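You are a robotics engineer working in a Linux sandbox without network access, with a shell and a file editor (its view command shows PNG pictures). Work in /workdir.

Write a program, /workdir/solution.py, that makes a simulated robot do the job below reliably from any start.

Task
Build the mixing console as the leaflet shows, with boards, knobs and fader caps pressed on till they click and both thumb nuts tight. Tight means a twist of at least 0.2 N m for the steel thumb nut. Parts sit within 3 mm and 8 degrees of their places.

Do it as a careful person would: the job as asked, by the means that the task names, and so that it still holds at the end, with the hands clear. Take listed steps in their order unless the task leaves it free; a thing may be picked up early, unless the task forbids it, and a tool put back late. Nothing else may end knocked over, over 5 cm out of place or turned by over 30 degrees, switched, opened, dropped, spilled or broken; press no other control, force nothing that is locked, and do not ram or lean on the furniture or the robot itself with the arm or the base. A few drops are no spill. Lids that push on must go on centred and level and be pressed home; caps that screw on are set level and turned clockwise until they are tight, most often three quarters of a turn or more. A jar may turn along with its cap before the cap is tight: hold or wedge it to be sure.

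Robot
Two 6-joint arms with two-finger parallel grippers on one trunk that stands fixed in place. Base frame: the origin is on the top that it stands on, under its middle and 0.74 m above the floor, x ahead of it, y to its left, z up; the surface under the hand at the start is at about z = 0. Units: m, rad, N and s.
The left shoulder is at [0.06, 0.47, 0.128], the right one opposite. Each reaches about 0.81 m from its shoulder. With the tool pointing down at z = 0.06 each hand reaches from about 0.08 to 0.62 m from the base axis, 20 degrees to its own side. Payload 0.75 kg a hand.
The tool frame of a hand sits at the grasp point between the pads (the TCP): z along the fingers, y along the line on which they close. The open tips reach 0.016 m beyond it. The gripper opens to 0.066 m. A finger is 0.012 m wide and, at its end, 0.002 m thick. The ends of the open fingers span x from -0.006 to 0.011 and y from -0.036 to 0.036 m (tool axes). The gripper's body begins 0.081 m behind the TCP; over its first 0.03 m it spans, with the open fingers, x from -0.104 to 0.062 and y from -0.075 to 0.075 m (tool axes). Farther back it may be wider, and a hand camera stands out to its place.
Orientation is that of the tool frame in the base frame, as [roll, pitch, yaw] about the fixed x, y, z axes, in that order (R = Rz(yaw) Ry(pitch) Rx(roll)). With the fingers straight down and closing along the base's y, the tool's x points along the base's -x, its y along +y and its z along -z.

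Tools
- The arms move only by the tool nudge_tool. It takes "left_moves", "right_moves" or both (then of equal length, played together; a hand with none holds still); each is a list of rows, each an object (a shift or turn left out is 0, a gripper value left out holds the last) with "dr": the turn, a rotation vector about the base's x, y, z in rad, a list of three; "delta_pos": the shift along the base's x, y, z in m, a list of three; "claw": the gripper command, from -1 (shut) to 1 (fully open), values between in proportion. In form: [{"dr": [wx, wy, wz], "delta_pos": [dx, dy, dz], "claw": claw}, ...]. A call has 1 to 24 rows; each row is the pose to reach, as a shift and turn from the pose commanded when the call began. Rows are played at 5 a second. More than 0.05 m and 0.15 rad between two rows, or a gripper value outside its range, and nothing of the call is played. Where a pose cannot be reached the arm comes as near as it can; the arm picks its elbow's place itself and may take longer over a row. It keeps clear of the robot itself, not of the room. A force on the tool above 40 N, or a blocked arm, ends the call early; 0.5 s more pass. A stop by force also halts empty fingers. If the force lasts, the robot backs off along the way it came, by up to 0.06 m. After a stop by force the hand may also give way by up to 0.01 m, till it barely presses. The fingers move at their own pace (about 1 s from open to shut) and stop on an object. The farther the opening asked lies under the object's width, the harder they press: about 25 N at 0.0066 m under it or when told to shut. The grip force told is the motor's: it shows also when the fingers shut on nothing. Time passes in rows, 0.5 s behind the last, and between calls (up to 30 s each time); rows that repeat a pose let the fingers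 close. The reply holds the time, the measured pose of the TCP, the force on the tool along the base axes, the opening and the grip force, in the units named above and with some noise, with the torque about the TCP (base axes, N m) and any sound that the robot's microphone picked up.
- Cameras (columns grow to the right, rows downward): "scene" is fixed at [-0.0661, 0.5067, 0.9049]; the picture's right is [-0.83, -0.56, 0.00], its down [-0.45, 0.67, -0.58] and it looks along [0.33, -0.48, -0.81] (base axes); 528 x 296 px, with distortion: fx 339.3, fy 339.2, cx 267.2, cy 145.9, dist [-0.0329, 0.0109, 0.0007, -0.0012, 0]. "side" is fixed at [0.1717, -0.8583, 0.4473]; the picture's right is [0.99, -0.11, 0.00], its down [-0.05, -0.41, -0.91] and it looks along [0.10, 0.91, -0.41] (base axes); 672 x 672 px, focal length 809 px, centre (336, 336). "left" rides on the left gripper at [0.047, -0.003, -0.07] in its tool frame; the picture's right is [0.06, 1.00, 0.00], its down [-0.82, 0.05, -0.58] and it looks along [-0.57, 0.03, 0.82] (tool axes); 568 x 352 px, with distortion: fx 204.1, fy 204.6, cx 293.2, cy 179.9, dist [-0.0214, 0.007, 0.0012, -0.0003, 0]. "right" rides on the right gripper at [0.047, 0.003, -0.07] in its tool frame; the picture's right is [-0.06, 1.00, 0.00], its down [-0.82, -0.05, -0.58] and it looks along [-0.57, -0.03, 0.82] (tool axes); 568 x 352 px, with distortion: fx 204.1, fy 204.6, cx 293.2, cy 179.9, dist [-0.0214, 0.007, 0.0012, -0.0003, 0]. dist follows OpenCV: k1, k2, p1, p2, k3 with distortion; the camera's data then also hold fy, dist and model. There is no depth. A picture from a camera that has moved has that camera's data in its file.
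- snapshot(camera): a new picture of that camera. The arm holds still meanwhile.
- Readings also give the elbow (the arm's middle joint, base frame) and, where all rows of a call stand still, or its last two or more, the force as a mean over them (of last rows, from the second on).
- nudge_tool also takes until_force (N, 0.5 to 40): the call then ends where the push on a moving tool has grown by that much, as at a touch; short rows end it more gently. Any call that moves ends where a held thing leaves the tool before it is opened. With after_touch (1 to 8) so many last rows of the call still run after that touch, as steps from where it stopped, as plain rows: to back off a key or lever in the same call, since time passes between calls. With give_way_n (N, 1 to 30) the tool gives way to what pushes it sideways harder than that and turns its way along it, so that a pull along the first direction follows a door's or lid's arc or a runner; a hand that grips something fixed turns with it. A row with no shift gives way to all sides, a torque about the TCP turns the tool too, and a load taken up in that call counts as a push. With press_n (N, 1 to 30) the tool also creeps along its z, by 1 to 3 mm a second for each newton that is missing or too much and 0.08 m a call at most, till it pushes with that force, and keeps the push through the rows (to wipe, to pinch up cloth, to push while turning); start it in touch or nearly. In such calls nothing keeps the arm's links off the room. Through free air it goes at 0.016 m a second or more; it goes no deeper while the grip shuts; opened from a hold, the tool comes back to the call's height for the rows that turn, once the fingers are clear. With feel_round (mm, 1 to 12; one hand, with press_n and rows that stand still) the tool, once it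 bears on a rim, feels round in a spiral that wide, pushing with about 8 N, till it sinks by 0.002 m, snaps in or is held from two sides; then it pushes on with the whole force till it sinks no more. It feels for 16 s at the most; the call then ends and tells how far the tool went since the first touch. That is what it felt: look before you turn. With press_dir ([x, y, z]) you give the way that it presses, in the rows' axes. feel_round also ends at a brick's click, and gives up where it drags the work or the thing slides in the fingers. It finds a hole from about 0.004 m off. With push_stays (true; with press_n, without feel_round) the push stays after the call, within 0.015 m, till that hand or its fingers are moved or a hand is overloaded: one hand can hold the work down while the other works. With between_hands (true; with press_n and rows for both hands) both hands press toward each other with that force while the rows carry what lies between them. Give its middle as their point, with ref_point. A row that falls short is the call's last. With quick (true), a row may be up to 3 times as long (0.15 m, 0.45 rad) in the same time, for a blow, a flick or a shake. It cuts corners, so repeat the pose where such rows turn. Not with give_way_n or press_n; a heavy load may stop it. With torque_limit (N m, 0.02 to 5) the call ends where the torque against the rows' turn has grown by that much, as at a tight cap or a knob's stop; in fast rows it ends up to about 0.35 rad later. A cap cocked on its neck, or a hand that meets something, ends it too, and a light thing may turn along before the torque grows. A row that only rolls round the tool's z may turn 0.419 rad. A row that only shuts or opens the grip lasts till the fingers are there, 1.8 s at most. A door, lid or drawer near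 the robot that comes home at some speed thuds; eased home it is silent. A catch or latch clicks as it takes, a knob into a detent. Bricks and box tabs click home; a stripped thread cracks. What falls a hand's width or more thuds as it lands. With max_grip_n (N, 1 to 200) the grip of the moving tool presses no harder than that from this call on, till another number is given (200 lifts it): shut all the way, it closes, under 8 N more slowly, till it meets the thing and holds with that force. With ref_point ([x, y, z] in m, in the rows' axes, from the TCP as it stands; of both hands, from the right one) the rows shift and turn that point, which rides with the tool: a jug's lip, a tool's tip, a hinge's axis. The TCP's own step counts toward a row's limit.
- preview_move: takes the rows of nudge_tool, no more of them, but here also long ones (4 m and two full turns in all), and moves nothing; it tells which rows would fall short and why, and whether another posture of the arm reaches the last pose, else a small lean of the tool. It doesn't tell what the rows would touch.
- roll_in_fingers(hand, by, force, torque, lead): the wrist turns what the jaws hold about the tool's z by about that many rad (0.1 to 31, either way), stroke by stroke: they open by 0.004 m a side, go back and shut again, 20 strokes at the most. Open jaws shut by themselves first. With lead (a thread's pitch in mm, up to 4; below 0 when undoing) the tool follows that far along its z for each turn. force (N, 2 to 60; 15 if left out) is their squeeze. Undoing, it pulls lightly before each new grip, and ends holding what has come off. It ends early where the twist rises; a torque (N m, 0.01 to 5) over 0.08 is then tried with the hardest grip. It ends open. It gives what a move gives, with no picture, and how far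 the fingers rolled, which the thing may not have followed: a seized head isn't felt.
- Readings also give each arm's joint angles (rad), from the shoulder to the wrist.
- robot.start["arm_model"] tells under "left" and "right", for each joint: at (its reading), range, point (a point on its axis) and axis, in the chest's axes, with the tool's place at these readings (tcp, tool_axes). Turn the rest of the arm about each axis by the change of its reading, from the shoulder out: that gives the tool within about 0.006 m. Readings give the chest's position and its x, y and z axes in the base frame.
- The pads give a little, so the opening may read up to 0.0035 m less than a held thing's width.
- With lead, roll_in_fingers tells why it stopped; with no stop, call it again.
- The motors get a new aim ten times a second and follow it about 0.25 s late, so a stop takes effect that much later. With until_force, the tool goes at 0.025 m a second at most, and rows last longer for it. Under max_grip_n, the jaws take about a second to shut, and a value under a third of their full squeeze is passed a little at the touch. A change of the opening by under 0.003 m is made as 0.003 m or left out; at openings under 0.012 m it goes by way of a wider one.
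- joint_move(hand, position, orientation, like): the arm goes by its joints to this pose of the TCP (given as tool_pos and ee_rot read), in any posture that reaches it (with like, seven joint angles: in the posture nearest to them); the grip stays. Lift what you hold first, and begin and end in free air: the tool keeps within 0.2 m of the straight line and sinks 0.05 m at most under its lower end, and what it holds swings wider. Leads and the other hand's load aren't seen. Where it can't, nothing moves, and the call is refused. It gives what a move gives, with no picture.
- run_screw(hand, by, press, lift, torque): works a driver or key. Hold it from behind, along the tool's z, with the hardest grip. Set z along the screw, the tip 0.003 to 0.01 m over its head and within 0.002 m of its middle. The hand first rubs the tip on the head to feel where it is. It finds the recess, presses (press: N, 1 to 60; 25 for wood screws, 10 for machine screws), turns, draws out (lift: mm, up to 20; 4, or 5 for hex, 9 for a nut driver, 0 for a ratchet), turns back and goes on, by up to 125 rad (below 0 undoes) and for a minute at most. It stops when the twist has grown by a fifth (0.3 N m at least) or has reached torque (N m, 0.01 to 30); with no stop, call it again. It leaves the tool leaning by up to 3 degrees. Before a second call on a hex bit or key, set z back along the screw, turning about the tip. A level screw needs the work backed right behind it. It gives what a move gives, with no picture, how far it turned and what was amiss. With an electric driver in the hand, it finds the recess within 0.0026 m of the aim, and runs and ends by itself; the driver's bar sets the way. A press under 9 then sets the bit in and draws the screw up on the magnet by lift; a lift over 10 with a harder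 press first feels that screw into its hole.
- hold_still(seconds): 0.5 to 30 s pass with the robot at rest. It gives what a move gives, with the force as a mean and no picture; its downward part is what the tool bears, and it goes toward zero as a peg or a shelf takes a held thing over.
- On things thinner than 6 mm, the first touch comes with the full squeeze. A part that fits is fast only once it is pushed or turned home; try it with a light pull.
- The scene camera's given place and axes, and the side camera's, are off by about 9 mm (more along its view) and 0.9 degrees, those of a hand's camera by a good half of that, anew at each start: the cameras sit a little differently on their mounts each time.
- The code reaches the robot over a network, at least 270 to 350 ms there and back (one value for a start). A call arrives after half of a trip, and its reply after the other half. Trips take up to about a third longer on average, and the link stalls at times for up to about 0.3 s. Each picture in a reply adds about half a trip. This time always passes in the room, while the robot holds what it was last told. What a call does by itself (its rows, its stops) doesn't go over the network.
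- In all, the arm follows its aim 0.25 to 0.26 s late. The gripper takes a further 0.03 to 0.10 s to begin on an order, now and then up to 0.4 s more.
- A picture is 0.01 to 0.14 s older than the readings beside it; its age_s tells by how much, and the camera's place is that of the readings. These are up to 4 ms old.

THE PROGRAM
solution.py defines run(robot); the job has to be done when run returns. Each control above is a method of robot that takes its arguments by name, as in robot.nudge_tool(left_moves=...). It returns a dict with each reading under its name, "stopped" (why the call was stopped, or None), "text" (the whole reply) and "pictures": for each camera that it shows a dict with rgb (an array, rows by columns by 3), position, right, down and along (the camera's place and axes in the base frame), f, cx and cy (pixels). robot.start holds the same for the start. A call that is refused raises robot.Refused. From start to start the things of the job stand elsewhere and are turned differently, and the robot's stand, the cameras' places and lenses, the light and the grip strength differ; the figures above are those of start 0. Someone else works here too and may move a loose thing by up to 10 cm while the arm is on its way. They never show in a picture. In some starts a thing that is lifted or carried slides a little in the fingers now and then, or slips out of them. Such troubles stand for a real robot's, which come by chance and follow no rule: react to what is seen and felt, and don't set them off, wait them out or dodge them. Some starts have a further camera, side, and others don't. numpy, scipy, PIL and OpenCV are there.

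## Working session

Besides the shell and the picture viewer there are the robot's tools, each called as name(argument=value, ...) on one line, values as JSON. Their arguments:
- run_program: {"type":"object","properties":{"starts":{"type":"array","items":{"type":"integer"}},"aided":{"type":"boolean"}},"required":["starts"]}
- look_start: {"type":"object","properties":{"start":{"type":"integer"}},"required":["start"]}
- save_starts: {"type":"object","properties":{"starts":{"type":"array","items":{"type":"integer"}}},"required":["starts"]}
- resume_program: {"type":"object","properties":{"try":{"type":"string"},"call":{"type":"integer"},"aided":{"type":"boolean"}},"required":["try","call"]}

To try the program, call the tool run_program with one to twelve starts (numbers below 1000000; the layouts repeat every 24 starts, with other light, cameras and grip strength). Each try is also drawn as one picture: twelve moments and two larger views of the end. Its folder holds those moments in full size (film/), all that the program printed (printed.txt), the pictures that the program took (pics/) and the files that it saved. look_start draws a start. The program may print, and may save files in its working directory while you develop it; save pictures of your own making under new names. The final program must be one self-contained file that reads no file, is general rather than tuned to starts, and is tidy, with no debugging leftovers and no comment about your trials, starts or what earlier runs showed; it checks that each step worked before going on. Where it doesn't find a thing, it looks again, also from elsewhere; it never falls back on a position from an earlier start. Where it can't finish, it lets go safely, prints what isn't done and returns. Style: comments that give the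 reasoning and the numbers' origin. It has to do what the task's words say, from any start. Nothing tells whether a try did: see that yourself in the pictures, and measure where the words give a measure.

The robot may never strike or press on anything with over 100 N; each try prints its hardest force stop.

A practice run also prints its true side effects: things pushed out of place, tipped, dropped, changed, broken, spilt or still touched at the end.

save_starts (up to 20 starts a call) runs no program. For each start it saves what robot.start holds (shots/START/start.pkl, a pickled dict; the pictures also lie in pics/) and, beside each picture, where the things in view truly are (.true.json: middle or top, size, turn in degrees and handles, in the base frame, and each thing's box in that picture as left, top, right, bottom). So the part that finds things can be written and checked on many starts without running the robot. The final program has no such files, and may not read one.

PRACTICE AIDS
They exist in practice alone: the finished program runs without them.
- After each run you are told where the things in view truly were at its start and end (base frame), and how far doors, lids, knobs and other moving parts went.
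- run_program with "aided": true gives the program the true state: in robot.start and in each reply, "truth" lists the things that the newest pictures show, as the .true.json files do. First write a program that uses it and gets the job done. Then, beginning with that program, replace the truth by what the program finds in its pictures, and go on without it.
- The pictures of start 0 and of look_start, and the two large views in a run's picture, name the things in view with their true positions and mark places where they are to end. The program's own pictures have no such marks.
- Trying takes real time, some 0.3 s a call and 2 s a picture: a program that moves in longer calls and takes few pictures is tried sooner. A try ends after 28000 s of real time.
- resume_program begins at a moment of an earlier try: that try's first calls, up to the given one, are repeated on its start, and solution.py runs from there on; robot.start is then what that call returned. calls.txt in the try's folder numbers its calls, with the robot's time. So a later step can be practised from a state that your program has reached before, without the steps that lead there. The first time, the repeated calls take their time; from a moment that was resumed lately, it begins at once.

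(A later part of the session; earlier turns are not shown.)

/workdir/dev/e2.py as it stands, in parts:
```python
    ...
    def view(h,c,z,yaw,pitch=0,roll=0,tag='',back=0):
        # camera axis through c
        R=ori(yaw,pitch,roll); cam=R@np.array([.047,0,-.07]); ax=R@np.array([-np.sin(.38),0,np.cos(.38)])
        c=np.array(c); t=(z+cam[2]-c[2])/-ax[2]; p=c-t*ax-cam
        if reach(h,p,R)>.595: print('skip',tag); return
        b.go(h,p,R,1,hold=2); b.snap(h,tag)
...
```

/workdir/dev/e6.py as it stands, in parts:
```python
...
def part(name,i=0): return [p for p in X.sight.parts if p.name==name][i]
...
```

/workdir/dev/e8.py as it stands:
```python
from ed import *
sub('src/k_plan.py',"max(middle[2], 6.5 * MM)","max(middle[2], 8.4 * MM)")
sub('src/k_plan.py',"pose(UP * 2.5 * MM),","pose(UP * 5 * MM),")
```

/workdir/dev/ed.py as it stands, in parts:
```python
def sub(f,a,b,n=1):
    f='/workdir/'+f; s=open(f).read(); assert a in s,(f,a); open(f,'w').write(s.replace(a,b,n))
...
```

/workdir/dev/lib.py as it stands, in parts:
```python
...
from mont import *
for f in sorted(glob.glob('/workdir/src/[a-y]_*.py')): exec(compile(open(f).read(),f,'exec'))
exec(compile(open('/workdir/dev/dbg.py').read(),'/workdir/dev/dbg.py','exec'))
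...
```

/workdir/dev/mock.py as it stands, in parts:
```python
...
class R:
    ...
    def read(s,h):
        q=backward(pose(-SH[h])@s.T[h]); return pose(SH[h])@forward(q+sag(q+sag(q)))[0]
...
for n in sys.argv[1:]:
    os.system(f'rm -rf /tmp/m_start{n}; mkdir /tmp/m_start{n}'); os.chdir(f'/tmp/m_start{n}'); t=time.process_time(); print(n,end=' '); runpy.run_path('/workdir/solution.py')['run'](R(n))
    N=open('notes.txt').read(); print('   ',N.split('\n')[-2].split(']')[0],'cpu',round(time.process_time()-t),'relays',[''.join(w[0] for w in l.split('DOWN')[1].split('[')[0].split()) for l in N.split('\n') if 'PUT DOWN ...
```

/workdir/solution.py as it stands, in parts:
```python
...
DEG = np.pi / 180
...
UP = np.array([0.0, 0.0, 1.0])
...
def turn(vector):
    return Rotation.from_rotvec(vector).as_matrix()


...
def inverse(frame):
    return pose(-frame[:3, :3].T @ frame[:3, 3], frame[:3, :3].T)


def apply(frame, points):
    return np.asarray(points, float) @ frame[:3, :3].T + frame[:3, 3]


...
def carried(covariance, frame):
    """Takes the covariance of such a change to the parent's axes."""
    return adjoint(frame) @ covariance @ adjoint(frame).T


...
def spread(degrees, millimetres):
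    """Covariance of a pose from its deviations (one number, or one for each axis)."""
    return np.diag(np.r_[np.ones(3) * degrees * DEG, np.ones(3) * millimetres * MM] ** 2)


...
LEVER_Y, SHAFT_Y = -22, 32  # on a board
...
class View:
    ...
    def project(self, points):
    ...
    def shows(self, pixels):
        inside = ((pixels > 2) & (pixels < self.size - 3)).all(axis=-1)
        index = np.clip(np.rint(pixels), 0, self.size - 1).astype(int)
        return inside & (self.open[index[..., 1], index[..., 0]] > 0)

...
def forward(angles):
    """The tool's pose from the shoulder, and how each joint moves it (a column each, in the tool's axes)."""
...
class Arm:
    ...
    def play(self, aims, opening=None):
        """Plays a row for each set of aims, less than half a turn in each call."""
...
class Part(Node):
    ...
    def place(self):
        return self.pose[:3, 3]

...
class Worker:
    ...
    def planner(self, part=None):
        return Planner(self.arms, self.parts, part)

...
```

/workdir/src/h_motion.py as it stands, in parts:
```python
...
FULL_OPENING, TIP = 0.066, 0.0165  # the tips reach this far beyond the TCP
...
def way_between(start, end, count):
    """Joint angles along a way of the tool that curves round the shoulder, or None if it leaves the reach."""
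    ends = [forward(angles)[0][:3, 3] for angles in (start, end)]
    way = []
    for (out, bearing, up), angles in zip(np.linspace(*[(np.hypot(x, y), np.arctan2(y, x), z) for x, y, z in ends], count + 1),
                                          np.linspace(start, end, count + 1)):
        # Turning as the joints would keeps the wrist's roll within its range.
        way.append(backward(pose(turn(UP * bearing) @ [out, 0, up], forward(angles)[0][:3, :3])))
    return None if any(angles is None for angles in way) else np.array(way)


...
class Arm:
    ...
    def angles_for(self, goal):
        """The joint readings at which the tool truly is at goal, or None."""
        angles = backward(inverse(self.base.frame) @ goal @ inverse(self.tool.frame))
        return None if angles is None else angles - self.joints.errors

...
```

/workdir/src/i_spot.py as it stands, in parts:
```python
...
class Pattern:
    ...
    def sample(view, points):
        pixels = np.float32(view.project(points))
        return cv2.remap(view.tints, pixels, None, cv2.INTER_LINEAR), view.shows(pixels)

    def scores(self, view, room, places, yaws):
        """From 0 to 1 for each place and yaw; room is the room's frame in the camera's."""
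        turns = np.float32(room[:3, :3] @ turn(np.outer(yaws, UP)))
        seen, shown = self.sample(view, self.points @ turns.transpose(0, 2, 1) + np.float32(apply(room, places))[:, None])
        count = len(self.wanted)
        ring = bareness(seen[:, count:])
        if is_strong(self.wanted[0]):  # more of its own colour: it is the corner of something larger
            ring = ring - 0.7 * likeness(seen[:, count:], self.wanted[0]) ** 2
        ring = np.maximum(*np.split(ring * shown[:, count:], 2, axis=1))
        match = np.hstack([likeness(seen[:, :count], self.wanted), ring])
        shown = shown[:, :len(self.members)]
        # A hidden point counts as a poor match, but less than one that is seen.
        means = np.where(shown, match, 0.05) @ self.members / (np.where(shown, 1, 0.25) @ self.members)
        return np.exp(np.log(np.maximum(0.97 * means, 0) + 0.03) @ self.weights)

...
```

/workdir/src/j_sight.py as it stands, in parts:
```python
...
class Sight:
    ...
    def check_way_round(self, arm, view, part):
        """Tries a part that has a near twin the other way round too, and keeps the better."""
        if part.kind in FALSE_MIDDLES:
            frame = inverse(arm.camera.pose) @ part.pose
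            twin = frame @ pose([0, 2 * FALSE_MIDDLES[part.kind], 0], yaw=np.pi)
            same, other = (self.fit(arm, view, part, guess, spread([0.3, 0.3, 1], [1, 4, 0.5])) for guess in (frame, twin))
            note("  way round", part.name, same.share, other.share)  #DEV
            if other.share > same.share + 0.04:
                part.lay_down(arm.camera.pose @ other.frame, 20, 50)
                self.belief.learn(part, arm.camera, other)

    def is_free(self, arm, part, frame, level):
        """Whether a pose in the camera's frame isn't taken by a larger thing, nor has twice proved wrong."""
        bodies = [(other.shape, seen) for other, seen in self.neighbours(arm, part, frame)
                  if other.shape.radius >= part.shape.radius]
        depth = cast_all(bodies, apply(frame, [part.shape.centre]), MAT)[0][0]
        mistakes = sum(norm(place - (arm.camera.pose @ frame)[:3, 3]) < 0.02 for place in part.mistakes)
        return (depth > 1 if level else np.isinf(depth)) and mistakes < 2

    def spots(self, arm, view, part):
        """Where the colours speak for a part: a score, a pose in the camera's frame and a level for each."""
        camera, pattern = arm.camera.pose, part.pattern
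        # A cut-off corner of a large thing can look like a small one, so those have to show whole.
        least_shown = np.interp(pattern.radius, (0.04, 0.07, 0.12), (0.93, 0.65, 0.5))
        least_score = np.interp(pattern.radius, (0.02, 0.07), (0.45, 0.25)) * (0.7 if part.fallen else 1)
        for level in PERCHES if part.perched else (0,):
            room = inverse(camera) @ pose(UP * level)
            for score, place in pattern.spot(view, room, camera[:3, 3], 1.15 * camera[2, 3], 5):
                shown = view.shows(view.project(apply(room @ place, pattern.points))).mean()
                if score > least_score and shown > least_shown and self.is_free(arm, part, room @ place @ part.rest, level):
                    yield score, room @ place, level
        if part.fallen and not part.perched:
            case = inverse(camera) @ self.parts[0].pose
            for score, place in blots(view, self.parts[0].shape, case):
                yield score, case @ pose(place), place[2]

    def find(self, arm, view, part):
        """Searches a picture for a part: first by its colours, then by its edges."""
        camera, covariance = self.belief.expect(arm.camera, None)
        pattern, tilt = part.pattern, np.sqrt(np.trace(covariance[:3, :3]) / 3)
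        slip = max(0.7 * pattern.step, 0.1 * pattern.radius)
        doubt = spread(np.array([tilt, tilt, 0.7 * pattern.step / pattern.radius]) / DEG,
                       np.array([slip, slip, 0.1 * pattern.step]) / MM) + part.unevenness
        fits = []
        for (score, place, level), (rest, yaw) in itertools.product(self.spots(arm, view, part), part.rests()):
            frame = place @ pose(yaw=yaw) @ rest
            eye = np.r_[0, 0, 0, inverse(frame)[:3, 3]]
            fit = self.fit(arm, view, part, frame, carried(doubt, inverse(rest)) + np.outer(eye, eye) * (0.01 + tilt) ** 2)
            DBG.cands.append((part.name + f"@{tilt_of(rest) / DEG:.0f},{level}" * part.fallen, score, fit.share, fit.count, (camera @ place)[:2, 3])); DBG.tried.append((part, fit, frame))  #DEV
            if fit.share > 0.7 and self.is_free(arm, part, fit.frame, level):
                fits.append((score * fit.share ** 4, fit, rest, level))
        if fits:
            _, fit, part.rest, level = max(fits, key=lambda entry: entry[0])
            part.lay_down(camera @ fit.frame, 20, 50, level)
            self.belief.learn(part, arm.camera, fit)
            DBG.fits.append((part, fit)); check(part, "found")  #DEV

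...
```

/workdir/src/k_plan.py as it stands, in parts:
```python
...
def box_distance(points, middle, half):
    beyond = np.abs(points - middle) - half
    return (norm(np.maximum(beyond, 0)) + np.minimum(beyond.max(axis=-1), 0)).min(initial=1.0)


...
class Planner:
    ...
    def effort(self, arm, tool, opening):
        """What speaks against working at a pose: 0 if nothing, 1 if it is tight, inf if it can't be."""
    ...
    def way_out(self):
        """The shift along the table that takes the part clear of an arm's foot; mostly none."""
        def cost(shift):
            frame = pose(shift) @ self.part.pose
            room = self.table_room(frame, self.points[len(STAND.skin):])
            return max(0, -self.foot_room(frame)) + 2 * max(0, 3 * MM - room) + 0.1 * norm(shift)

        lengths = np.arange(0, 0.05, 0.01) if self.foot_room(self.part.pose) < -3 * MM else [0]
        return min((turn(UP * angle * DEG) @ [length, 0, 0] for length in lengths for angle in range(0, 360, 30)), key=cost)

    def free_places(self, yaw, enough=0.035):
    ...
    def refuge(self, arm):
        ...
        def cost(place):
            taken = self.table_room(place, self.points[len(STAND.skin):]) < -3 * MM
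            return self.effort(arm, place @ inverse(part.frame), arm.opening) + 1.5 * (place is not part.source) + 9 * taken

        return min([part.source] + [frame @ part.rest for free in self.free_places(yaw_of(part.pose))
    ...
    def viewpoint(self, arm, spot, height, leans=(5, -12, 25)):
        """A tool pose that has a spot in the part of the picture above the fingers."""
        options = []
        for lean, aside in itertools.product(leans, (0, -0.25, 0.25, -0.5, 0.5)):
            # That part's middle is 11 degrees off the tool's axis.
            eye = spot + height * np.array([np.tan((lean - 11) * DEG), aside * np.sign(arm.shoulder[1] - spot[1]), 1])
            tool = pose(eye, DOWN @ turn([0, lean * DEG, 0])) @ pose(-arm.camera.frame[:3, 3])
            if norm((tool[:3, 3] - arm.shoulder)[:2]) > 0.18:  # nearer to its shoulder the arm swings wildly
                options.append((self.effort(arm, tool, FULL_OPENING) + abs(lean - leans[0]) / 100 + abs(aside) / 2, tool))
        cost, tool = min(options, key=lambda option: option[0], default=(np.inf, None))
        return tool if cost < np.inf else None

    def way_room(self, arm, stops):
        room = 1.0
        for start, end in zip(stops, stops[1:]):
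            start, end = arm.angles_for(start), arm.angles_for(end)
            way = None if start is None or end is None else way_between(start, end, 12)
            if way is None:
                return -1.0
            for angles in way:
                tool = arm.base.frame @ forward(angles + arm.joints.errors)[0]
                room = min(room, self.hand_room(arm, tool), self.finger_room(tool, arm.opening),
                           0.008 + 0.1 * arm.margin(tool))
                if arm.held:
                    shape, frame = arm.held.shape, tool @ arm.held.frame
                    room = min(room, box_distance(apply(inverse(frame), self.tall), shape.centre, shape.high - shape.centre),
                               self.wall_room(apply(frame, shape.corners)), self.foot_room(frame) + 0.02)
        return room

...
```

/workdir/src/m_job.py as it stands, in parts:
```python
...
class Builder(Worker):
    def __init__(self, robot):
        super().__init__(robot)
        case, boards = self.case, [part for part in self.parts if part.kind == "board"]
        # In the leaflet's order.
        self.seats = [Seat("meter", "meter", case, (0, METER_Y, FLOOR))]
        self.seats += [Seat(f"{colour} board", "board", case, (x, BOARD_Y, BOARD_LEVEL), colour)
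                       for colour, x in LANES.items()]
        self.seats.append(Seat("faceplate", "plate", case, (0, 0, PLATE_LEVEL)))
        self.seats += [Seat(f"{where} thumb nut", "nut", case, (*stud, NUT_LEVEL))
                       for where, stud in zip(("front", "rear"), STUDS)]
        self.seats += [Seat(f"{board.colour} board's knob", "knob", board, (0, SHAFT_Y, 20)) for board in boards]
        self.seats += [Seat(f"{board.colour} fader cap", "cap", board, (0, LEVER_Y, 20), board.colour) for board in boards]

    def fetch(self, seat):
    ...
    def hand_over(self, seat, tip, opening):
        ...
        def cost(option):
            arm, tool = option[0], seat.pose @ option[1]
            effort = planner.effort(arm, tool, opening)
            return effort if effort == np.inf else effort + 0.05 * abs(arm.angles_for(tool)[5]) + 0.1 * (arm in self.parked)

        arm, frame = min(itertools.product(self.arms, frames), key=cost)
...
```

```bash
cd /workdir; head -3 src/a_geom.py; python3 - <<'E'
s=open('src/a_geom.py').read()
if not s.startswith('"""'):
    open('src/a_geom.py','w').write('''"""Builds the mixing console: meter, boards, faceplate, thumb nuts, knobs, fader caps.

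The arms are some millimetres and degrees off their readings, while the parts
have about a millimetre of play. So all is done by the hand cameras: each
picture is fitted with models of the parts, and one filter keeps the poses of
the parts together with the errors of the arms. A part is offered to its guide
with a light touch, pressed till it clicks or twisted till it is tight, and
then looked at in its place.
"""

'''+s)
E
./mkrel; python3 - <<'E'
import ast,re,collections,builtins
src=open('/workdir/solution.py').read(); t=ast.parse(src)
words=collections.Counter(re.findall(r'\w+',re.sub(r'#.*','',src)))
defs=[n.name for n in ast.walk(t) if isinstance(n,(ast.FunctionDef,ast.ClassDef))]+[n.id for n in ast.walk(t) if isinstance(n,ast.Name) and isinstance(n.ctx,ast.Store)]+[n.attr for n in ast.walk(t) if isinstance(n,ast.Attribute) and isinstance(n.ctx,ast.Store)]
print('once',[d for d in set(defs) if words[d]==1])
known=set(defs)|{a.arg for a in ast.walk(t) if isinstance(a,ast.arg)}|set(dir(builtins))
print('undefined',{n.id for n in ast.walk(t) if isinstance(n,ast.Name)}-known)
for f in ast.walk(t):
    if isinstance(f,ast.FunctionDef):
        st={n.id for n in ast.walk(f) if isinstance(n,ast.Name) and isinstance(n.ctx,ast.Store)}|{a.arg for a in f.args.args}; ld={n.id for n in ast.walk(f) if isinstance(n,ast.Name) and isinstance(n.ctx,ast.Load)}
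        if st-ld-{'_','self'}: print('unused',f.name,st-ld-{'_','self'})
print([(i+1,len(l)) for i,l in enumerate(src.split('\n')) if len(l)>120])
E
grep -nE "DBG|note\(|DEV|REL|open\(|pickle|print\(|trial|\bruns?\b|start [0-9]" solution.py; grep -n -B3 -- '^# -----' solution.py | awk 'length<8' | wc -l; awk 'NF==0{b++; if(b>2) print NR} NF{b=0}' solution.py
```

```text
import collections
import itertools

2227 solution.py
once ['run', '__len__']
undefined {'collections', 'np', 'itertools', 'Rotation', 'cv2', 'refusal', 'setback'}
[(792, 127), (1097, 122), (1362, 123), (1385, 124), (1403, 123), (1598, 124), (1621, 124), (1665, 122), (1682, 125), (1983, 123), (2117, 124)]
1541:        # The forearm runs from the wrist towards the shoulder, about level.
2210:                print(f"Setback: {setback}.")
2223:        print(f"Not done: {', '.join(missing)}." if missing else "The console is built.")
2226:def run(robot):
40
238
599
```

```bash
cd /workdir/dev; python3 - <<'E'
from ed import *
import glob,re
sub('src/h_motion.py','''    ends = [forward(angles)[0][:3, 3] for angles in (start, end)]
    way = []
    for (out, bearing, up), angles in zip(np.linspace(*[(np.hypot(x, y), np.arctan2(y, x), z) for x, y, z in ends], count + 1),
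                                          np.linspace(start, end, count + 1)):
''','''    ends = [forward(angles)[0][:3, 3] for angles in (start, end)]
    way, places = [], np.linspace(*[(np.hypot(x, y), np.arctan2(y, x), z) for x, y, z in ends], count + 1)
    for (out, bearing, up), angles in zip(places, np.linspace(start, end, count + 1)):
''')
sub('src/i_spot.py','''        seen, shown = self.sample(view, self.points @ turns.transpose(0, 2, 1) + np.float32(apply(room, places))[:, None])
''','''        shifts = np.float32(apply(room, places))[:, None]
        seen, shown = self.sample(view, self.points @ turns.transpose(0, 2, 1) + shifts)
''')
sub('src/j_sight.py','''            same, other = (self.fit(arm, view, part, guess, spread([0.3, 0.3, 1], [1, 4, 0.5])) for guess in (frame, twin))
''','''            doubt = spread([0.3, 0.3, 1], [1, 4, 0.5])
            same, other = (self.fit(arm, view, part, guess, doubt) for guess in (frame, twin))
''')
sub('src/j_sight.py','''                shown = view.shows(view.project(apply(room @ place, pattern.points))).mean()
                if score > least_score and shown > least_shown and self.is_free(arm, part, room @ place @ part.rest, level):
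                    yield score, room @ place, level
''','''                frame = room @ place
                shown = view.shows(view.project(apply(frame, pattern.points))).mean()
                if score > least_score and shown > least_shown and self.is_free(arm, part, frame @ part.rest, level):
                    yield score, frame, level
''')
sub('src/j_sight.py','''            eye = np.r_[0, 0, 0, inverse(frame)[:3, 3]]
            fit = self.fit(arm, view, part, frame, carried(doubt, inverse(rest)) + np.outer(eye, eye) * (0.01 + tilt) ** 2)
''','''            depth = np.r_[0, 0, 0, inverse(frame)[:3, 3]] * (0.01 + tilt)
            fit = self.fit(arm, view, part, frame, carried(doubt, inverse(rest)) + np.outer(depth, depth))
''')
sub('src/k_plan.py','''        return min((turn(UP * angle * DEG) @ [length, 0, 0] for length in lengths for angle in range(0, 360, 30)), key=cost)
''','''        shifts = [turn(UP * angle * DEG) @ [length, 0, 0] for length in lengths for angle in range(0, 360, 30)]
        return min(shifts, key=cost)
''')
sub('src/k_plan.py','''            return self.effort(arm, place @ inverse(part.frame), arm.opening) + 1.5 * (place is not part.source) + 9 * taken
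''','''            effort = self.effort(arm, place @ inverse(part.frame), arm.opening)
            return effort + 1.5 * (place is not part.source) + 9 * taken
''')
sub('src/k_plan.py','''                options.append((self.effort(arm, tool, FULL_OPENING) + abs(lean - leans[0]) / 100 + abs(aside) / 2, tool))
''','''                cost = self.effort(arm, tool, FULL_OPENING) + abs(lean - leans[0]) / 100 + abs(aside) / 2
                options.append((cost, tool))
''')
sub('src/k_plan.py','''                    room = min(room, box_distance(apply(inverse(frame), self.tall), shape.centre, shape.high - shape.centre),
''','''                    tall = apply(inverse(frame), self.tall)
                    room = min(room, box_distance(tall, shape.centre, shape.high - shape.centre),
''')
sub('src/m_job.py','''(0, LEVER_Y, 20), board.colour) for board in boards]''','''(0, LEVER_Y, 20), board.colour)
                       for board in boards]''')
sub('src/m_job.py','''            effort = planner.effort(arm, tool, opening)
            return effort if effort == np.inf else effort + 0.05 * abs(arm.angles_for(tool)[5]) + 0.1 * (arm in self.parked)
''','''            effort = planner.effort(arm, tool, opening) + 0.1 * (arm in self.parked)
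            return effort if effort == np.inf else effort + 0.05 * abs(arm.angles_for(tool)[5])
''')
for i,f in enumerate(sorted(glob.glob('/workdir/src/[a-y]_*.py'))):
    s=open(f).read().strip('\n'); open(f,'w').write(('\n\n' if i else '')+s+'\n')
E
cd ..; ./mk '{"limit":6}'; cd dev; (python3 mock.py 0 9 & python3 mock.py 23 20; wait) | cut -c1-100; cd ..; ./mkrel; awk 'length>120' solution.py; awk 'NF==0{b++; if(b>2) print NR} NF{b=0}' solution.py; cp solution.py old/solution_run40.py
```

```text
23 The console is built.
    [587 980s cpu 16 relays [] routes 7
0 The console is built.
    [794 1387s cpu 23 relays ['rb', 'n'] routes 2
20 The console is built.
    [631 1072s cpu 19 relays ['rb', 'n'] routes 7
9 The console is built.
    [648 1090s cpu 20 relays ['m', 'rb', 'n'] routes 7
2232 solution.py
```

run_program(starts=[112,113,114,115,116,117,118,191,120,121,122,123])

```text
start 112: the program ran to its end; ended at 1491 s after 787 calls; force stops 0; side effects: none; picture: runs/040_start112/film.png
truly, at the start (base frame, m): console case middle [0.29, 0.022, 0.024], turned -89.0 degrees; needle meter middle [0.411, -0.339, 0.011], turned -76.0 degrees; faceplate middle [0.242, 0.322, 0.014], turned -101.0 degrees; red channel board middle [0.253, -0.202, 0.016], turned -87.0 degrees; yellow channel board middle [0.25, -0.145, 0.016], turned -90.0 degrees; green channel board middle [0.237, -0.271, 0.016], turned -74.0 degrees; blue channel board middle [0.177, -0.337, 0.016], turned -92.0 degrees; steel thumb nut middle [0.404, -0.179, 0.007], turned -95.0 degrees; steel thumb nut middle [0.392, -0.241, 0.007], turned -112.0 degrees; red fader cap middle [0.347, -0.18, 0.007], turned -89.0 degrees; console knob middle [0.432, 0.194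, 0.009], turned -97.0 degrees; yellow fader cap middle [0.407, -0.286, 0.007], turned -78.0 degrees; console knob middle [0.496, 0.269, 0.009], turned -63.0 degrees; green fader cap middle [0.412, -0.141, 0.007], turned -95.0 degrees; console knob middle [0.411, 0.28, 0.009], turned -95.0 degrees; blue fader cap middle [0.344, -0.225, 0.007], turned -60.0 degrees
truly, at the end (base frame, m): console case middle [0.29, 0.022, 0.024], turned -88.0 degrees; needle meter middle [0.347, 0.024, 0.017], turned -88.0 degrees; faceplate middle [0.29, 0.021, 0.042], turned -88.0 degrees; red channel board middle [0.27, 0.082, 0.028], turned -88.0 degrees; yellow channel board middle [0.271, 0.042, 0.028], turned -88.0 degrees; green channel board middle [0.272, 0.002, 0.028], turned -88.0 degrees; blue channel board middle [0.273, -0.038, 0.028], turned -88.0 degrees; steel thumb nut middle [0.234, -0.079, 0.037], turned -122.0 degrees; steel thumb nut middle [0.345, 0.124, 0.037], turned -66.0 degrees; red fader cap middle [0.248, 0.081, 0.039], turned -89.0 degrees; console knob middle [0.302, 0.083, 0.041], turned -113.0 degrees; yellow fader cap middle [0.249, 0.041, 0.039], turned -89.0 degrees; console knob middle [0.305, -0.037, 0.041], turned -96.0 degrees; green fader cap middle [0.25, 0.001, 0.039], turned -89.0 degrees; console knob middle [0.304, 0.003, 0.041], turned -131.0 degrees; blue fader cap middle [0.251, -0.039, 0.039], turned -88.0 degrees
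Setback: the meter isn't under the hand.
The console is built.

start 113: the program ran to its end; ended at 1458 s after 758 calls; force stops 0; side effects: none; picture: runs/040_start113/film.png
truly, at the start (base frame, m): console case middle [0.233, -0.018, 0.024], turned -92.0 degrees; needle meter middle [0.433, -0.319, 0.011], turned -100.0 degrees; faceplate middle [0.25, 0.313, 0.014], turned -104.0 degrees; red channel board middle [0.25, -0.254, 0.016], turned -86.0 degrees; yellow channel board middle [0.199, -0.191, 0.016], turned -91.0 degrees; green channel board middle [0.242, -0.321, 0.016], turned -92.0 degrees; blue channel board middle [0.293, -0.418, 0.016], turned -66.0 degrees; steel thumb nut middle [0.375, -0.122, 0.007], turned -82.0 degrees; steel thumb nut middle [0.393, -0.243, 0.007], turned -86.0 degrees; red fader cap middle [0.39, -0.181, 0.007], turned -64.0 degrees; console knob middle [0.409, 0.197, 0.009], turned -102.0 degrees; yellow fader cap middle [0.343, -0.35, 0.007], turned -68.0 degrees; console knob middle [0.482, 0.239, 0.009], turned -114.0 degrees; green fader cap middle [0.407, -0.082, 0.007], turned -67.0 degrees; console knob middle [0.434, 0.144, 0.009], turned -98.0 degrees; blue fader cap middle [0.303, -0.188, 0.007], turned -115.0 degrees
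truly, at the end (base frame, m): console case middle [0.231, -0.018, 0.024], turned -92.0 degrees; needle meter middle [0.29, -0.019, 0.017], turned -92.0 degrees; faceplate middle [0.231, -0.018, 0.042], turned -92.0 degrees; red channel board middle [0.215, 0.042, 0.028], turned -92.0 degrees; yellow channel board middle [0.214, 0.002, 0.028], turned -92.0 degrees; green channel board middle [0.213, -0.037, 0.028], turned -92.0 degrees; blue channel board middle [0.212, -0.077, 0.028], turned -92.0 degrees; steel thumb nut middle [0.171, -0.116, 0.037], turned -75.0 degrees; steel thumb nut middle [0.292, 0.08, 0.037], turned -131.0 degrees; red fader cap middle [0.193, 0.043, 0.039], turned -92.0 degrees; console knob middle [0.246, 0.002, 0.041], turned -140.0 degrees; yellow fader cap middle [0.192, 0.003, 0.039], turned -92.0 degrees; console knob middle [0.245, -0.038, 0.041], turned -171.0 degrees; green fader cap middle [0.191, -0.037, 0.039], turned -92.0 degrees; console knob middle [0.247, 0.041, 0.041], turned -132.0 degrees; blue fader cap middle [0.19, -0.077, 0.039], turned -92.0 degrees
Setback: the green cap isn't under the hand.
The console is built.

start 114: the program ran to its end; ended at 1423 s after 744 calls; force stops 0; side effects: none; picture: runs/040_start114/film.png
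truly, at the start (base frame, m): console case middle [0.313, -0.012, 0.024], turned -87.0 degrees; needle meter middle [0.477, -0.329, 0.011], turned -69.0 degrees; faceplate middle [0.264, 0.309, 0.014], turned -95.0 degrees; red channel board middle [0.232, -0.246, 0.016], turned -90.0 degrees; yellow channel board middle [0.25, -0.195, 0.016], turned -90.0 degrees; green channel board middle [0.219, -0.312, 0.016], turned -78.0 degrees; blue channel board middle [0.316, -0.433, 0.016], turned -60.0 degrees; steel thumb nut middle [0.432, -0.202, 0.007], turned -84.0 degrees; steel thumb nut middle [0.486, -0.22, 0.007], turned -95.0 degrees; red fader cap middle [0.369, -0.238, 0.007], turned -77.0 degrees; console knob middle [0.295, 0.154, 0.009], turned -101.0 degrees; yellow fader cap middle [0.416, -0.321, 0.007], turned -89.0 degrees; console knob middle [0.431, 0.366, 0.009], turned -118.0 degrees; green fader cap middle [0.353, -0.185, 0.007], turned -95.0 degrees; console knob middle [0.388, 0.231, 0.009], turned -57.0 degrees; blue fader cap middle [0.43, -0.25, 0.007], turned -114.0 degrees
truly, at the end (base frame, m): console case middle [0.312, -0.011, 0.024], turned -86.0 degrees; needle meter middle [0.37, -0.007, 0.017], turned -86.0 degrees; faceplate middle [0.312, -0.011, 0.042], turned -86.0 degrees; red channel board middle [0.29, 0.047, 0.028], turned -87.0 degrees; yellow channel board middle [0.293, 0.007, 0.028], turned -86.0 degrees; green channel board middle [0.295, -0.032, 0.028], turned -86.0 degrees; blue channel board middle [0.298, -0.072, 0.028], turned -87.0 degrees; steel thumb nut middle [0.26, -0.115, 0.037], turned -139.0 degrees; steel thumb nut middle [0.364, 0.092, 0.037], turned -118.0 degrees; red fader cap middle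 [0.268, 0.046, 0.039], turned -87.0 degrees; console knob middle [0.322, 0.049, 0.041], turned -100.0 degrees; yellow fader cap middle [0.271, 0.006, 0.039], turned -87.0 degrees; console knob middle [0.327, -0.03, 0.041], turned -163.0 degrees; green fader cap middle [0.273, -0.034, 0.039], turned -86.0 degrees; console knob middle [0.325, 0.01, 0.041], turned -75.0 degrees; blue fader cap middle [0.276, -0.074, 0.039], turned -87.0 degrees
Setback: the knob isn't under the hand.
The console is built.

start 115: the program ran to its end; ended at 1400 s after 754 calls; force stops 0; side effects: none; picture: runs/040_start115/film.png
truly, at the start (base frame, m): console case middle [0.291, 0.038, 0.024], turned -95.0 degrees; needle meter middle [0.35, -0.343, 0.011], turned -68.0 degrees; faceplate middle [0.266, 0.332, 0.014], turned -102.0 degrees; red channel board middle [0.248, -0.2, 0.016], turned -91.0 degrees; yellow channel board middle [0.25, -0.145, 0.016], turned -90.0 degrees; green channel board middle [0.234, -0.258, 0.016], turned -92.0 degrees; blue channel board middle [0.151, -0.332, 0.016], turned -97.0 degrees; steel thumb nut middle [0.423, -0.178, 0.007], turned -100.0 degrees; steel thumb nut middle [0.42, -0.273, 0.007], turned -103.0 degrees; red fader cap middle [0.424, -0.139, 0.007], turned -82.0 degrees; console knob middle [0.468, 0.156, 0.009], turned -105.0 degrees; yellow fader cap middle [0.251, -0.307, 0.007], turned -96.0 degrees; console knob middle [0.481, 0.288, 0.009], turned -65.0 degrees; green fader cap middle [0.363, -0.178, 0.007], turned -107.0 degrees; console knob middle [0.492, 0.243, 0.009], turned -117.0 degrees; blue fader cap middle [0.346, -0.248, 0.007], turned -119.0 degrees
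truly, at the end (base frame, m): console case middle [0.292, 0.037, 0.024], turned -95.0 degrees; needle meter middle [0.349, 0.033, 0.017], turned -95.0 degrees; faceplate middle [0.292, 0.037, 0.042], turned -95.0 degrees; red channel board middle [0.279, 0.099, 0.028], turned -95.0 degrees; yellow channel board middle [0.276, 0.059, 0.028], turned -95.0 degrees; green channel board middle [0.272, 0.019, 0.028], turned -95.0 degrees; blue channel board middle [0.269, -0.021, 0.028], turned -95.0 degrees; steel thumb nut middle [0.225, -0.057, 0.037], turned -122.0 degrees; steel thumb nut middle [0.359, 0.132, 0.037], turned -51.0 degrees; red fader cap middle [0.257, 0.101, 0.039], turned -95.0 degrees; console knob middle [0.311, 0.096, 0.041], turned -137.0 degrees; yellow fader cap middle [0.254, 0.061, 0.039], turned -95.0 degrees; console knob middle [0.304, 0.016, 0.041], turned -107.0 degrees; green fader cap middle [0.25, 0.021, 0.039], turned -95.0 degrees; console knob middle [0.308, 0.056, 0.041], turned -154.0 degrees; blue fader cap middle [0.247, -0.019, 0.039], turned -95.0 degrees
The console is built.

start 116: the program ran to its end; ended at 1387 s after 740 calls; force stops 0; side effects: none; picture: runs/040_start116/film.png
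truly, at the start (base frame, m): console case middle [0.273, 0.039, 0.024], turned -87.0 degrees; needle meter middle [0.376, -0.363, 0.011], turned -54.0 degrees; faceplate middle [0.274, 0.34, 0.014], turned -95.0 degrees; red channel board middle [0.22, -0.204, 0.016], turned -82.0 degrees; yellow channel board middle [0.216, -0.145, 0.016], turned -92.0 degrees; green channel board middle [0.214, -0.269, 0.016], turned -93.0 degrees; blue channel board middle [0.218, -0.35, 0.016], turned -67.0 degrees; steel thumb nut middle [0.398, -0.05, 0.007], turned -109.0 degrees; steel thumb nut middle [0.398, -0.171, 0.007], turned -98.0 degrees; red fader cap middle [0.325, -0.172, 0.007], turned -96.0 degrees; console knob middle [0.439, 0.244, 0.009], turned -81.0 degrees; yellow fader cap middle [0.404, -0.266, 0.007], turned -94.0 degrees; console knob middle [0.471, 0.391, 0.009], turned -66.0 degrees; green fader cap middle [0.332, -0.125, 0.007], turned -93.0 degrees; console knob middle [0.501, 0.245, 0.009], turned -121.0 degrees; blue fader cap middle [0.397, -0.226, 0.007], turned -93.0 degrees
truly, at the end (base frame, m): console case middle [0.273, 0.039, 0.024], turned -87.0 degrees; needle meter middle [0.331, 0.043, 0.017], turned -87.0 degrees; faceplate middle [0.273, 0.04, 0.042], turned -87.0 degrees; red channel board middle [0.251, 0.098, 0.028], turned -86.0 degrees; yellow channel board middle [0.254, 0.058, 0.028], turned -87.0 degrees; green channel board middle [0.256, 0.018, 0.028], turned -87.0 degrees; blue channel board middle [0.259, -0.022, 0.028], turned -86.0 degrees; steel thumb nut middle [0.221, -0.064, 0.037], turned -148.0 degrees; steel thumb nut middle [0.325, 0.143, 0.037], turned -72.0 degrees; red fader cap middle [0.229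, 0.097, 0.039], turned -87.0 degrees; console knob middle [0.283, 0.1, 0.041], turned -101.0 degrees; yellow fader cap middle [0.232, 0.057, 0.039], turned -86.0 degrees; console knob middle [0.291, -0.02, 0.041], turned -128.0 degrees; green fader cap middle [0.234, 0.017, 0.039], turned -87.0 degrees; console knob middle [0.286, 0.06, 0.041], turned -145.0 degrees; blue fader cap middle [0.237, -0.023, 0.039], turned -88.0 degrees
The console is built.

start 117: the program ran to its end; ended at 1534 s after 784 calls; force stops 0; side effects: none; picture: runs/040_start117/film.png
truly, at the start (base frame, m): console case middle [0.319, -0.017, 0.024], turned -92.0 degrees; needle meter middle [0.406, -0.318, 0.011], turned -89.0 degrees; faceplate middle [0.264, 0.278, 0.014], turned -104.0 degrees; red channel board middle [0.249, -0.258, 0.016], turned -84.0 degrees; yellow channel board middle [0.251, -0.199, 0.016], turned -90.0 degrees; green channel board middle [0.163, -0.324, 0.016], turned -83.0 degrees; blue channel board middle [0.217, -0.416, 0.016], turned -73.0 degrees; steel thumb nut middle [0.412, -0.235, 0.007], turned -105.0 degrees; steel thumb nut middle [0.406, -0.187, 0.007], turned -69.0 degrees; red fader cap middle [0.364, -0.234, 0.007], turned -81.0 degrees; console knob middle [0.413, 0.195, 0.009], turned -121.0 degrees; yellow fader cap middle [0.292, -0.342, 0.007], turned -84.0 degrees; console knob middle [0.445, 0.293, 0.009], turned -121.0 degrees; green fader cap middle [0.344, -0.187, 0.007], turned -91.0 degrees; console knob middle [0.412, 0.236, 0.009], turned -64.0 degrees; blue fader cap middle [0.325, -0.308, 0.007], turned -85.0 degrees
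truly, at the end (base frame, m): console case middle [0.318, -0.017, 0.024], turned -92.0 degrees; needle meter middle [0.376, -0.019, 0.017], turned -92.0 degrees; faceplate middle [0.318, -0.017, 0.042], turned -92.0 degrees; red channel board middle [0.302, 0.044, 0.028], turned -92.0 degrees; yellow channel board middle [0.3, 0.004, 0.028], turned -92.0 degrees; green channel board middle [0.299, -0.036, 0.028], turned -92.0 degrees; blue channel board middle [0.298, -0.076, 0.028], turned -91.0 degrees; steel thumb nut middle [0.379, 0.082, 0.037], turned -77.0 degrees; steel thumb nut middle [0.257, -0.115, 0.037], turned -78.0 degrees; red fader cap middle [0.28, 0.045, 0.039], turned -92.0 degrees; console knob middle [0.334, 0.043, 0.041], turned -127.0 degrees; yellow fader cap middle [0.278, 0.005, 0.039], turned -92.0 degrees; console knob middle [0.331, -0.037, 0.041], turned -173.0 degrees; green fader cap middle [0.277, -0.035, 0.039], turned -92.0 degrees; console knob middle [0.33, -0.077, 0.041], turned -118.0 degrees; blue fader cap middle [0.276, -0.076, 0.039], turned -91.0 degrees
Setback: the knob isn't under the hand.
The console is built.

start 118: the program ran to its end; ended at 1408 s after 738 calls; force stops 0; side effects: none; picture: runs/040_start118/film.png
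truly, at the start (base frame, m): console case middle [0.251, 0.039, 0.024], turned -94.0 degrees; needle meter middle [0.338, -0.351, 0.011], turned -95.0 degrees; faceplate middle [0.235, 0.348, 0.014], turned -97.0 degrees; red channel board middle [0.213, -0.214, 0.016], turned -92.0 degrees; yellow channel board middle [0.195, -0.151, 0.016], turned -99.0 degrees; green channel board middle [0.262, -0.286, 0.016], turned -91.0 degrees; blue channel board middle [0.225, -0.351, 0.016], turned -80.0 degrees; steel thumb nut middle [0.398, -0.181, 0.007], turned -94.0 degrees; steel thumb nut middle [0.402, -0.278, 0.007], turned -85.0 degrees; red fader cap middle [0.296, -0.13, 0.007], turned -92.0 degrees; console knob middle [0.36, 0.21, 0.009], turned -71.0 degrees; yellow fader cap middle [0.428, -0.228, 0.007], turned -72.0 degrees; console knob middle [0.507, 0.314, 0.009], turned -123.0 degrees; green fader cap middle [0.324, -0.176, 0.007], turned -119.0 degrees; console knob middle [0.363, 0.296, 0.009], turned -72.0 degrees; blue fader cap middle [0.353, -0.224, 0.007], turned -89.0 degrees
truly, at the end (base frame, m): console case middle [0.251, 0.039, 0.024], turned -94.0 degrees; needle meter middle [0.309, 0.035, 0.017], turned -94.0 degrees; faceplate middle [0.251, 0.039, 0.042], turned -94.0 degrees; red channel board middle [0.237, 0.1, 0.028], turned -94.0 degrees; yellow channel board middle [0.234, 0.06, 0.028], turned -94.0 degrees; green channel board middle [0.231, 0.02, 0.028], turned -94.0 degrees; blue channel board middle [0.228, -0.02, 0.028], turned -94.0 degrees; steel thumb nut middle [0.186, -0.057, 0.037], turned -90.0 degrees; steel thumb nut middle [0.316, 0.134, 0.037], turned -15.0 degrees; red fader cap middle [0.215, 0.102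, 0.039], turned -95.0 degrees; console knob middle [0.269, 0.098, 0.041], turned -79.0 degrees; yellow fader cap middle [0.212, 0.062, 0.039], turned -94.0 degrees; console knob middle [0.26, -0.022, 0.041], turned 178.0 degrees; green fader cap middle [0.209, 0.022, 0.039], turned -95.0 degrees; console knob middle [0.266, 0.058, 0.041], turned -108.0 degrees; blue fader cap middle [0.206, -0.018, 0.039], turned -94.0 degrees
The console is built.

start 191: the program ran to its end; ended at 407 s after 199 calls; force stops 0; side effects: none; picture: runs/040_start191/film.png
truly, at the start (base frame, m): console case middle [0.218, 0.017, 0.024], turned 96.0 degrees; needle meter middle [0.007, 0.243, 0.011], turned 67.0 degrees; faceplate middle [0.217, -0.297, 0.014], turned 94.0 degrees; red channel board middle [0.208, 0.264, 0.016], turned 98.0 degrees; yellow channel board middle [0.205, 0.198, 0.016], turned 86.0 degrees; green channel board middle [0.201, 0.324, 0.016], turned 87.0 degrees; blue channel board middle [0.234, 0.416, 0.016], turned 85.0 degrees; steel thumb nut middle [0.012, 0.135, 0.007], turned 62.0 degrees; steel thumb nut middle [-0.053, 0.237, 0.007], turned 67.0 degrees; red fader cap middle [0.066, 0.182, 0.007], turned 85.0 degrees; console knob middle [-0.018, -0.107, 0.009], turned 71.0 degrees; yellow fader cap middle [0.072, 0.339, 0.007], turned 96.0 degrees; console knob middle [0.065, -0.323, 0.009], turned 82.0 degrees; green fader cap middle [0.063, 0.22, 0.007], turned 112.0 degrees; console knob middle [0.055, -0.152, 0.009], turned 67.0 degrees; blue fader cap middle [0.065, 0.272, 0.007], turned 65.0 degrees
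truly, at the end (base frame, m): console case middle [0.218, 0.017, 0.024], turned 96.0 degrees; needle meter middle [0.161, 0.01, 0.017], turned 96.0 degrees; faceplate middle [0.217, -0.297, 0.014], turned 94.0 degrees; red channel board middle [0.242, -0.041, 0.028], turned 96.0 degrees; yellow channel board middle [0.238, -0.001, 0.028], turned 96.0 degrees; green channel board middle [0.233, 0.039, 0.028], turned 96.0 degrees; blue channel board middle [0.229, 0.079, 0.028], turned 97.0 degrees; steel thumb nut middle [0.012, 0.135, 0.007], turned 62.0 degrees; steel thumb nut middle [-0.053, 0.237, 0.007], turned 67.0 degrees; red fader cap middle [0.066, 0.182, 0.007], turned 85.0 degrees; console knob middle [-0.018, -0.107, 0.009], turned 71.0 degrees; yellow fader cap middle [0.072, 0.339, 0.007], turned 96.0 degrees; console knob middle [0.065, -0.323, 0.009], turned 82.0 degrees; green fader cap middle [0.063, 0.22, 0.007], turned 112.0 degrees; console knob middle [0.055, -0.152, 0.009], turned 67.0 degrees; blue fader cap middle [0.065, 0.272, 0.007], turned 65.0 degrees
Setback: no arm can take the plate to its place.
Setback: no arm can take the plate to its place.
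Setback: no arm can take the plate to its place.
Setback: no arm can take the plate to its place.
Setback: no arm can take the plate to its place.
Setback: no arm can take the plate to its place.
Not done: faceplate, front thumb nut, rear thumb nut, red board's knob, yellow board's knob, green board's knob, blue board's knob, red fader cap, yellow fader cap, green fader cap, blue fader cap.

start 120: the program ran to its end; ended at 1355 s after 724 calls; force stops 0; side effects: none; picture: runs/040_start120/film.png
truly, at the start (base frame, m): console case middle [0.295, 0.031, 0.024], turned -97.0 degrees; needle meter middle [0.39, -0.338, 0.011], turned -68.0 degrees; faceplate middle [0.261, 0.339, 0.014], turned -94.0 degrees; red channel board middle [0.18, -0.215, 0.016], turned -94.0 degrees; yellow channel board middle [0.26, -0.153, 0.016], turned -86.0 degrees; green channel board middle [0.251, -0.271, 0.016], turned -92.0 degrees; blue channel board middle [0.287, -0.371, 0.016], turned -57.0 degrees; steel thumb nut middle [0.454, -0.157, 0.007], turned -115.0 degrees; steel thumb nut middle [0.424, -0.269, 0.007], turned -77.0 degrees; red fader cap middle [0.393, -0.194, 0.007], turned -95.0 degrees; console knob middle [0.42, 0.183, 0.009], turned -91.0 degrees; yellow fader cap middle [0.445, -0.208, 0.007], turned -75.0 degrees; console knob middle [0.416, 0.376, 0.009], turned -76.0 degrees; green fader cap middle [0.438, -0.075, 0.007], turned -92.0 degrees; console knob middle [0.417, 0.224, 0.009], turned -103.0 degrees; blue fader cap middle [0.371, -0.157, 0.007], turned -106.0 degrees
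truly, at the end (base frame, m): console case middle [0.295, 0.03, 0.024], turned -97.0 degrees; needle meter middle [0.352, 0.023, 0.017], turned -97.0 degrees; faceplate middle [0.295, 0.03, 0.042], turned -97.0 degrees; red channel board middle [0.285, 0.092, 0.028], turned -97.0 degrees; yellow channel board middle [0.28, 0.052, 0.028], turned -97.0 degrees; green channel board middle [0.275, 0.013, 0.028], turned -97.0 degrees; blue channel board middle [0.27, -0.027, 0.028], turned -97.0 degrees; steel thumb nut middle [0.225, -0.062, 0.037], turned -114.0 degrees; steel thumb nut middle [0.365, 0.122, 0.037], turned -35.0 degrees; red fader cap middle [0.263, 0.095, 0.039], turned -97.0 degrees; console knob middle [0.317, 0.088, 0.041], turned -100.0 degrees; yellow fader cap middle [0.258, 0.055, 0.039], turned -97.0 degrees; console knob middle [0.301, -0.031, 0.041], turned -137.0 degrees; green fader cap middle [0.253, 0.015, 0.039], turned -98.0 degrees; console knob middle [0.312, 0.048, 0.041], turned -132.0 degrees; blue fader cap middle [0.248, -0.024, 0.039], turned -97.0 degrees
The console is built.

start 121: the program ran to its end; ended at 1272 s after 651 calls; force stops 0; side effects: none; picture: runs/040_start121/film.png
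truly, at the start (base frame, m): console case middle [0.259, -0.019, 0.024], turned -83.0 degrees; needle meter middle [0.38, -0.384, 0.011], turned -82.0 degrees; faceplate middle [0.242, 0.285, 0.014], turned -73.0 degrees; red channel board middle [0.258, -0.247, 0.016], turned -93.0 degrees; yellow channel board middle [0.25, -0.195, 0.016], turned -90.0 degrees; green channel board middle [0.219, -0.318, 0.016], turned -72.0 degrees; blue channel board middle [0.243, -0.394, 0.016], turned -101.0 degrees; steel thumb nut middle [0.409, -0.11, 0.007], turned -105.0 degrees; steel thumb nut middle [0.393, -0.273, 0.007], turned -86.0 degrees; red fader cap middle [0.419, -0.172, 0.007], turned -112.0 degrees; console knob middle [0.457, 0.193, 0.009], turned -114.0 degrees; yellow fader cap middle [0.429, -0.209, 0.007], turned -93.0 degrees; console knob middle [0.484, 0.331, 0.009], turned -55.0 degrees; green fader cap middle [0.338, -0.193, 0.007], turned -110.0 degrees; console knob middle [0.397, 0.147, 0.009], turned -60.0 degrees; blue fader cap middle [0.319, -0.319, 0.007], turned -83.0 degrees
truly, at the end (base frame, m): console case middle [0.259, -0.018, 0.024], turned -83.0 degrees; needle meter middle [0.316, -0.012, 0.017], turned -83.0 degrees; faceplate middle [0.26, -0.018, 0.042], turned -83.0 degrees; red channel board middle [0.234, 0.039, 0.028], turned -83.0 degrees; yellow channel board middle [0.239, -0.001, 0.028], turned -83.0 degrees; green channel board middle [0.243, -0.04, 0.028], turned -83.0 degrees; blue channel board middle [0.248, -0.08, 0.028], turned -83.0 degrees; steel thumb nut middle [0.213, -0.125, 0.037], turned -135.0 degrees; steel thumb nut middle [0.304, 0.088, 0.037], turned -90.0 degrees; red fader cap middle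 [0.212, 0.036, 0.039], turned -83.0 degrees; console knob middle [0.27, 0.003, 0.041], turned -131.0 degrees; yellow fader cap middle [0.217, -0.003, 0.039], turned -83.0 degrees; console knob middle [0.28, -0.076, 0.041], turned -101.0 degrees; green fader cap middle [0.221, -0.043, 0.039], turned -84.0 degrees; console knob middle [0.266, 0.043, 0.041], turned -88.0 degrees; blue fader cap middle [0.226, -0.083, 0.039], turned -83.0 degrees
The console is built.

start 122: the program ran to its end; ended at 1444 s after 750 calls; force stops 0; side effects: none; picture: runs/040_start122/film.png
truly, at the start (base frame, m): console case middle [0.24, 0.031, 0.024], turned -97.0 degrees; needle meter middle [0.353, -0.343, 0.011], turned -75.0 degrees; faceplate middle [0.244, 0.364, 0.014], turned -93.0 degrees; red channel board middle [0.254, -0.221, 0.016], turned -91.0 degrees; yellow channel board middle [0.201, -0.153, 0.016], turned -87.0 degrees; green channel board middle [0.25, -0.273, 0.016], turned -90.0 degrees; blue channel board middle [0.236, -0.372, 0.016], turned -63.0 degrees; steel thumb nut middle [0.383, -0.085, 0.007], turned -90.0 degrees; steel thumb nut middle [0.386, -0.267, 0.007], turned -89.0 degrees; red fader cap middle [0.344, -0.195, 0.007], turned -98.0 degrees; console knob middle [0.397, 0.24, 0.009], turned -81.0 degrees; yellow fader cap middle [0.391, -0.228, 0.007], turned -104.0 degrees; console knob middle [0.481, 0.28, 0.009], turned -69.0 degrees; green fader cap middle [0.34, -0.141, 0.007], turned -126.0 degrees; console knob middle [0.352, 0.207, 0.009], turned -75.0 degrees; blue fader cap middle [0.339, -0.266, 0.007], turned -113.0 degrees
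truly, at the end (base frame, m): console case middle [0.24, 0.031, 0.024], turned -96.0 degrees; needle meter middle [0.297, 0.025, 0.017], turned -96.0 degrees; faceplate middle [0.24, 0.032, 0.042], turned -97.0 degrees; red channel board middle [0.228, 0.093, 0.028], turned -96.0 degrees; yellow channel board middle [0.224, 0.053, 0.028], turned -96.0 degrees; green channel board middle [0.219, 0.014, 0.028], turned -96.0 degrees; blue channel board middle [0.215, -0.026, 0.028], turned -96.0 degrees; steel thumb nut middle [0.171, -0.061, 0.037], turned -79.0 degrees; steel thumb nut middle [0.308, 0.124, 0.037], turned -58.0 degrees; red fader cap middle [0.207, 0.096, 0.039], turned -97.0 degrees; console knob middle [0.256, 0.05, 0.041], turned -124.0 degrees; yellow fader cap middle [0.202, 0.056, 0.039], turned -96.0 degrees; console knob middle [0.251, 0.01, 0.041], turned -125.0 degrees; green fader cap middle [0.198, 0.016, 0.039], turned -97.0 degrees; console knob middle [0.26, 0.09, 0.041], turned -84.0 degrees; blue fader cap middle [0.193, -0.024, 0.039], turned -97.0 degrees
The console is built.

start 123: the program ran to its end; ended at 1359 s after 696 calls; force stops 0; side effects: none; picture: runs/040_start123/film.png
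truly, at the start (base frame, m): console case middle [0.242, -0.01, 0.024], turned -91.0 degrees; needle meter middle [0.398, -0.374, 0.011], turned -94.0 degrees; faceplate middle [0.276, 0.298, 0.014], turned -92.0 degrees; red channel board middle [0.226, -0.25, 0.016], turned -96.0 degrees; yellow channel board middle [0.264, -0.181, 0.016], turned -86.0 degrees; green channel board middle [0.229, -0.317, 0.016], turned -85.0 degrees; blue channel board middle [0.224, -0.414, 0.016], turned -113.0 degrees; steel thumb nut middle [0.403, -0.224, 0.007], turned -79.0 degrees; steel thumb nut middle [0.425, -0.295, 0.007], turned -79.0 degrees; red fader cap middle [0.4, -0.144, 0.007], turned -59.0 degrees; console knob middle [0.358, 0.077, 0.009], turned -119.0 degrees; yellow fader cap middle [0.317, -0.234, 0.007], turned -52.0 degrees; console knob middle [0.416, 0.324, 0.009], turned -75.0 degrees; green fader cap middle [0.413, -0.183, 0.007], turned -90.0 degrees; console knob middle [0.411, 0.162, 0.009], turned -114.0 degrees; blue fader cap middle [0.318, -0.324, 0.007], turned -76.0 degrees
truly, at the end (base frame, m): console case middle [0.242, -0.011, 0.024], turned -91.0 degrees; needle meter middle [0.3, -0.011, 0.017], turned -90.0 degrees; faceplate middle [0.242, -0.011, 0.042], turned -91.0 degrees; red channel board middle [0.224, 0.05, 0.028], turned -91.0 degrees; yellow channel board middle [0.224, 0.01, 0.028], turned -91.0 degrees; green channel board middle [0.223, -0.03, 0.028], turned -91.0 degrees; blue channel board middle [0.223, -0.07, 0.028], turned -91.0 degrees; steel thumb nut middle [0.182, -0.11, 0.037], turned -63.0 degrees; steel thumb nut middle [0.301, 0.089, 0.037], turned -70.0 degrees; red fader cap middle [0.202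, 0.05, 0.039], turned -91.0 degrees; console knob middle [0.256, 0.049, 0.041], turned -138.0 degrees; yellow fader cap middle [0.202, 0.01, 0.039], turned -91.0 degrees; console knob middle [0.255, -0.071, 0.041], turned -117.0 degrees; green fader cap middle [0.201, -0.03, 0.039], turned -91.0 degrees; console knob middle [0.256, 0.009, 0.041], turned -138.0 degrees; blue fader cap middle [0.201, -0.07, 0.039], turned -91.0 degrees
The console is built.
```

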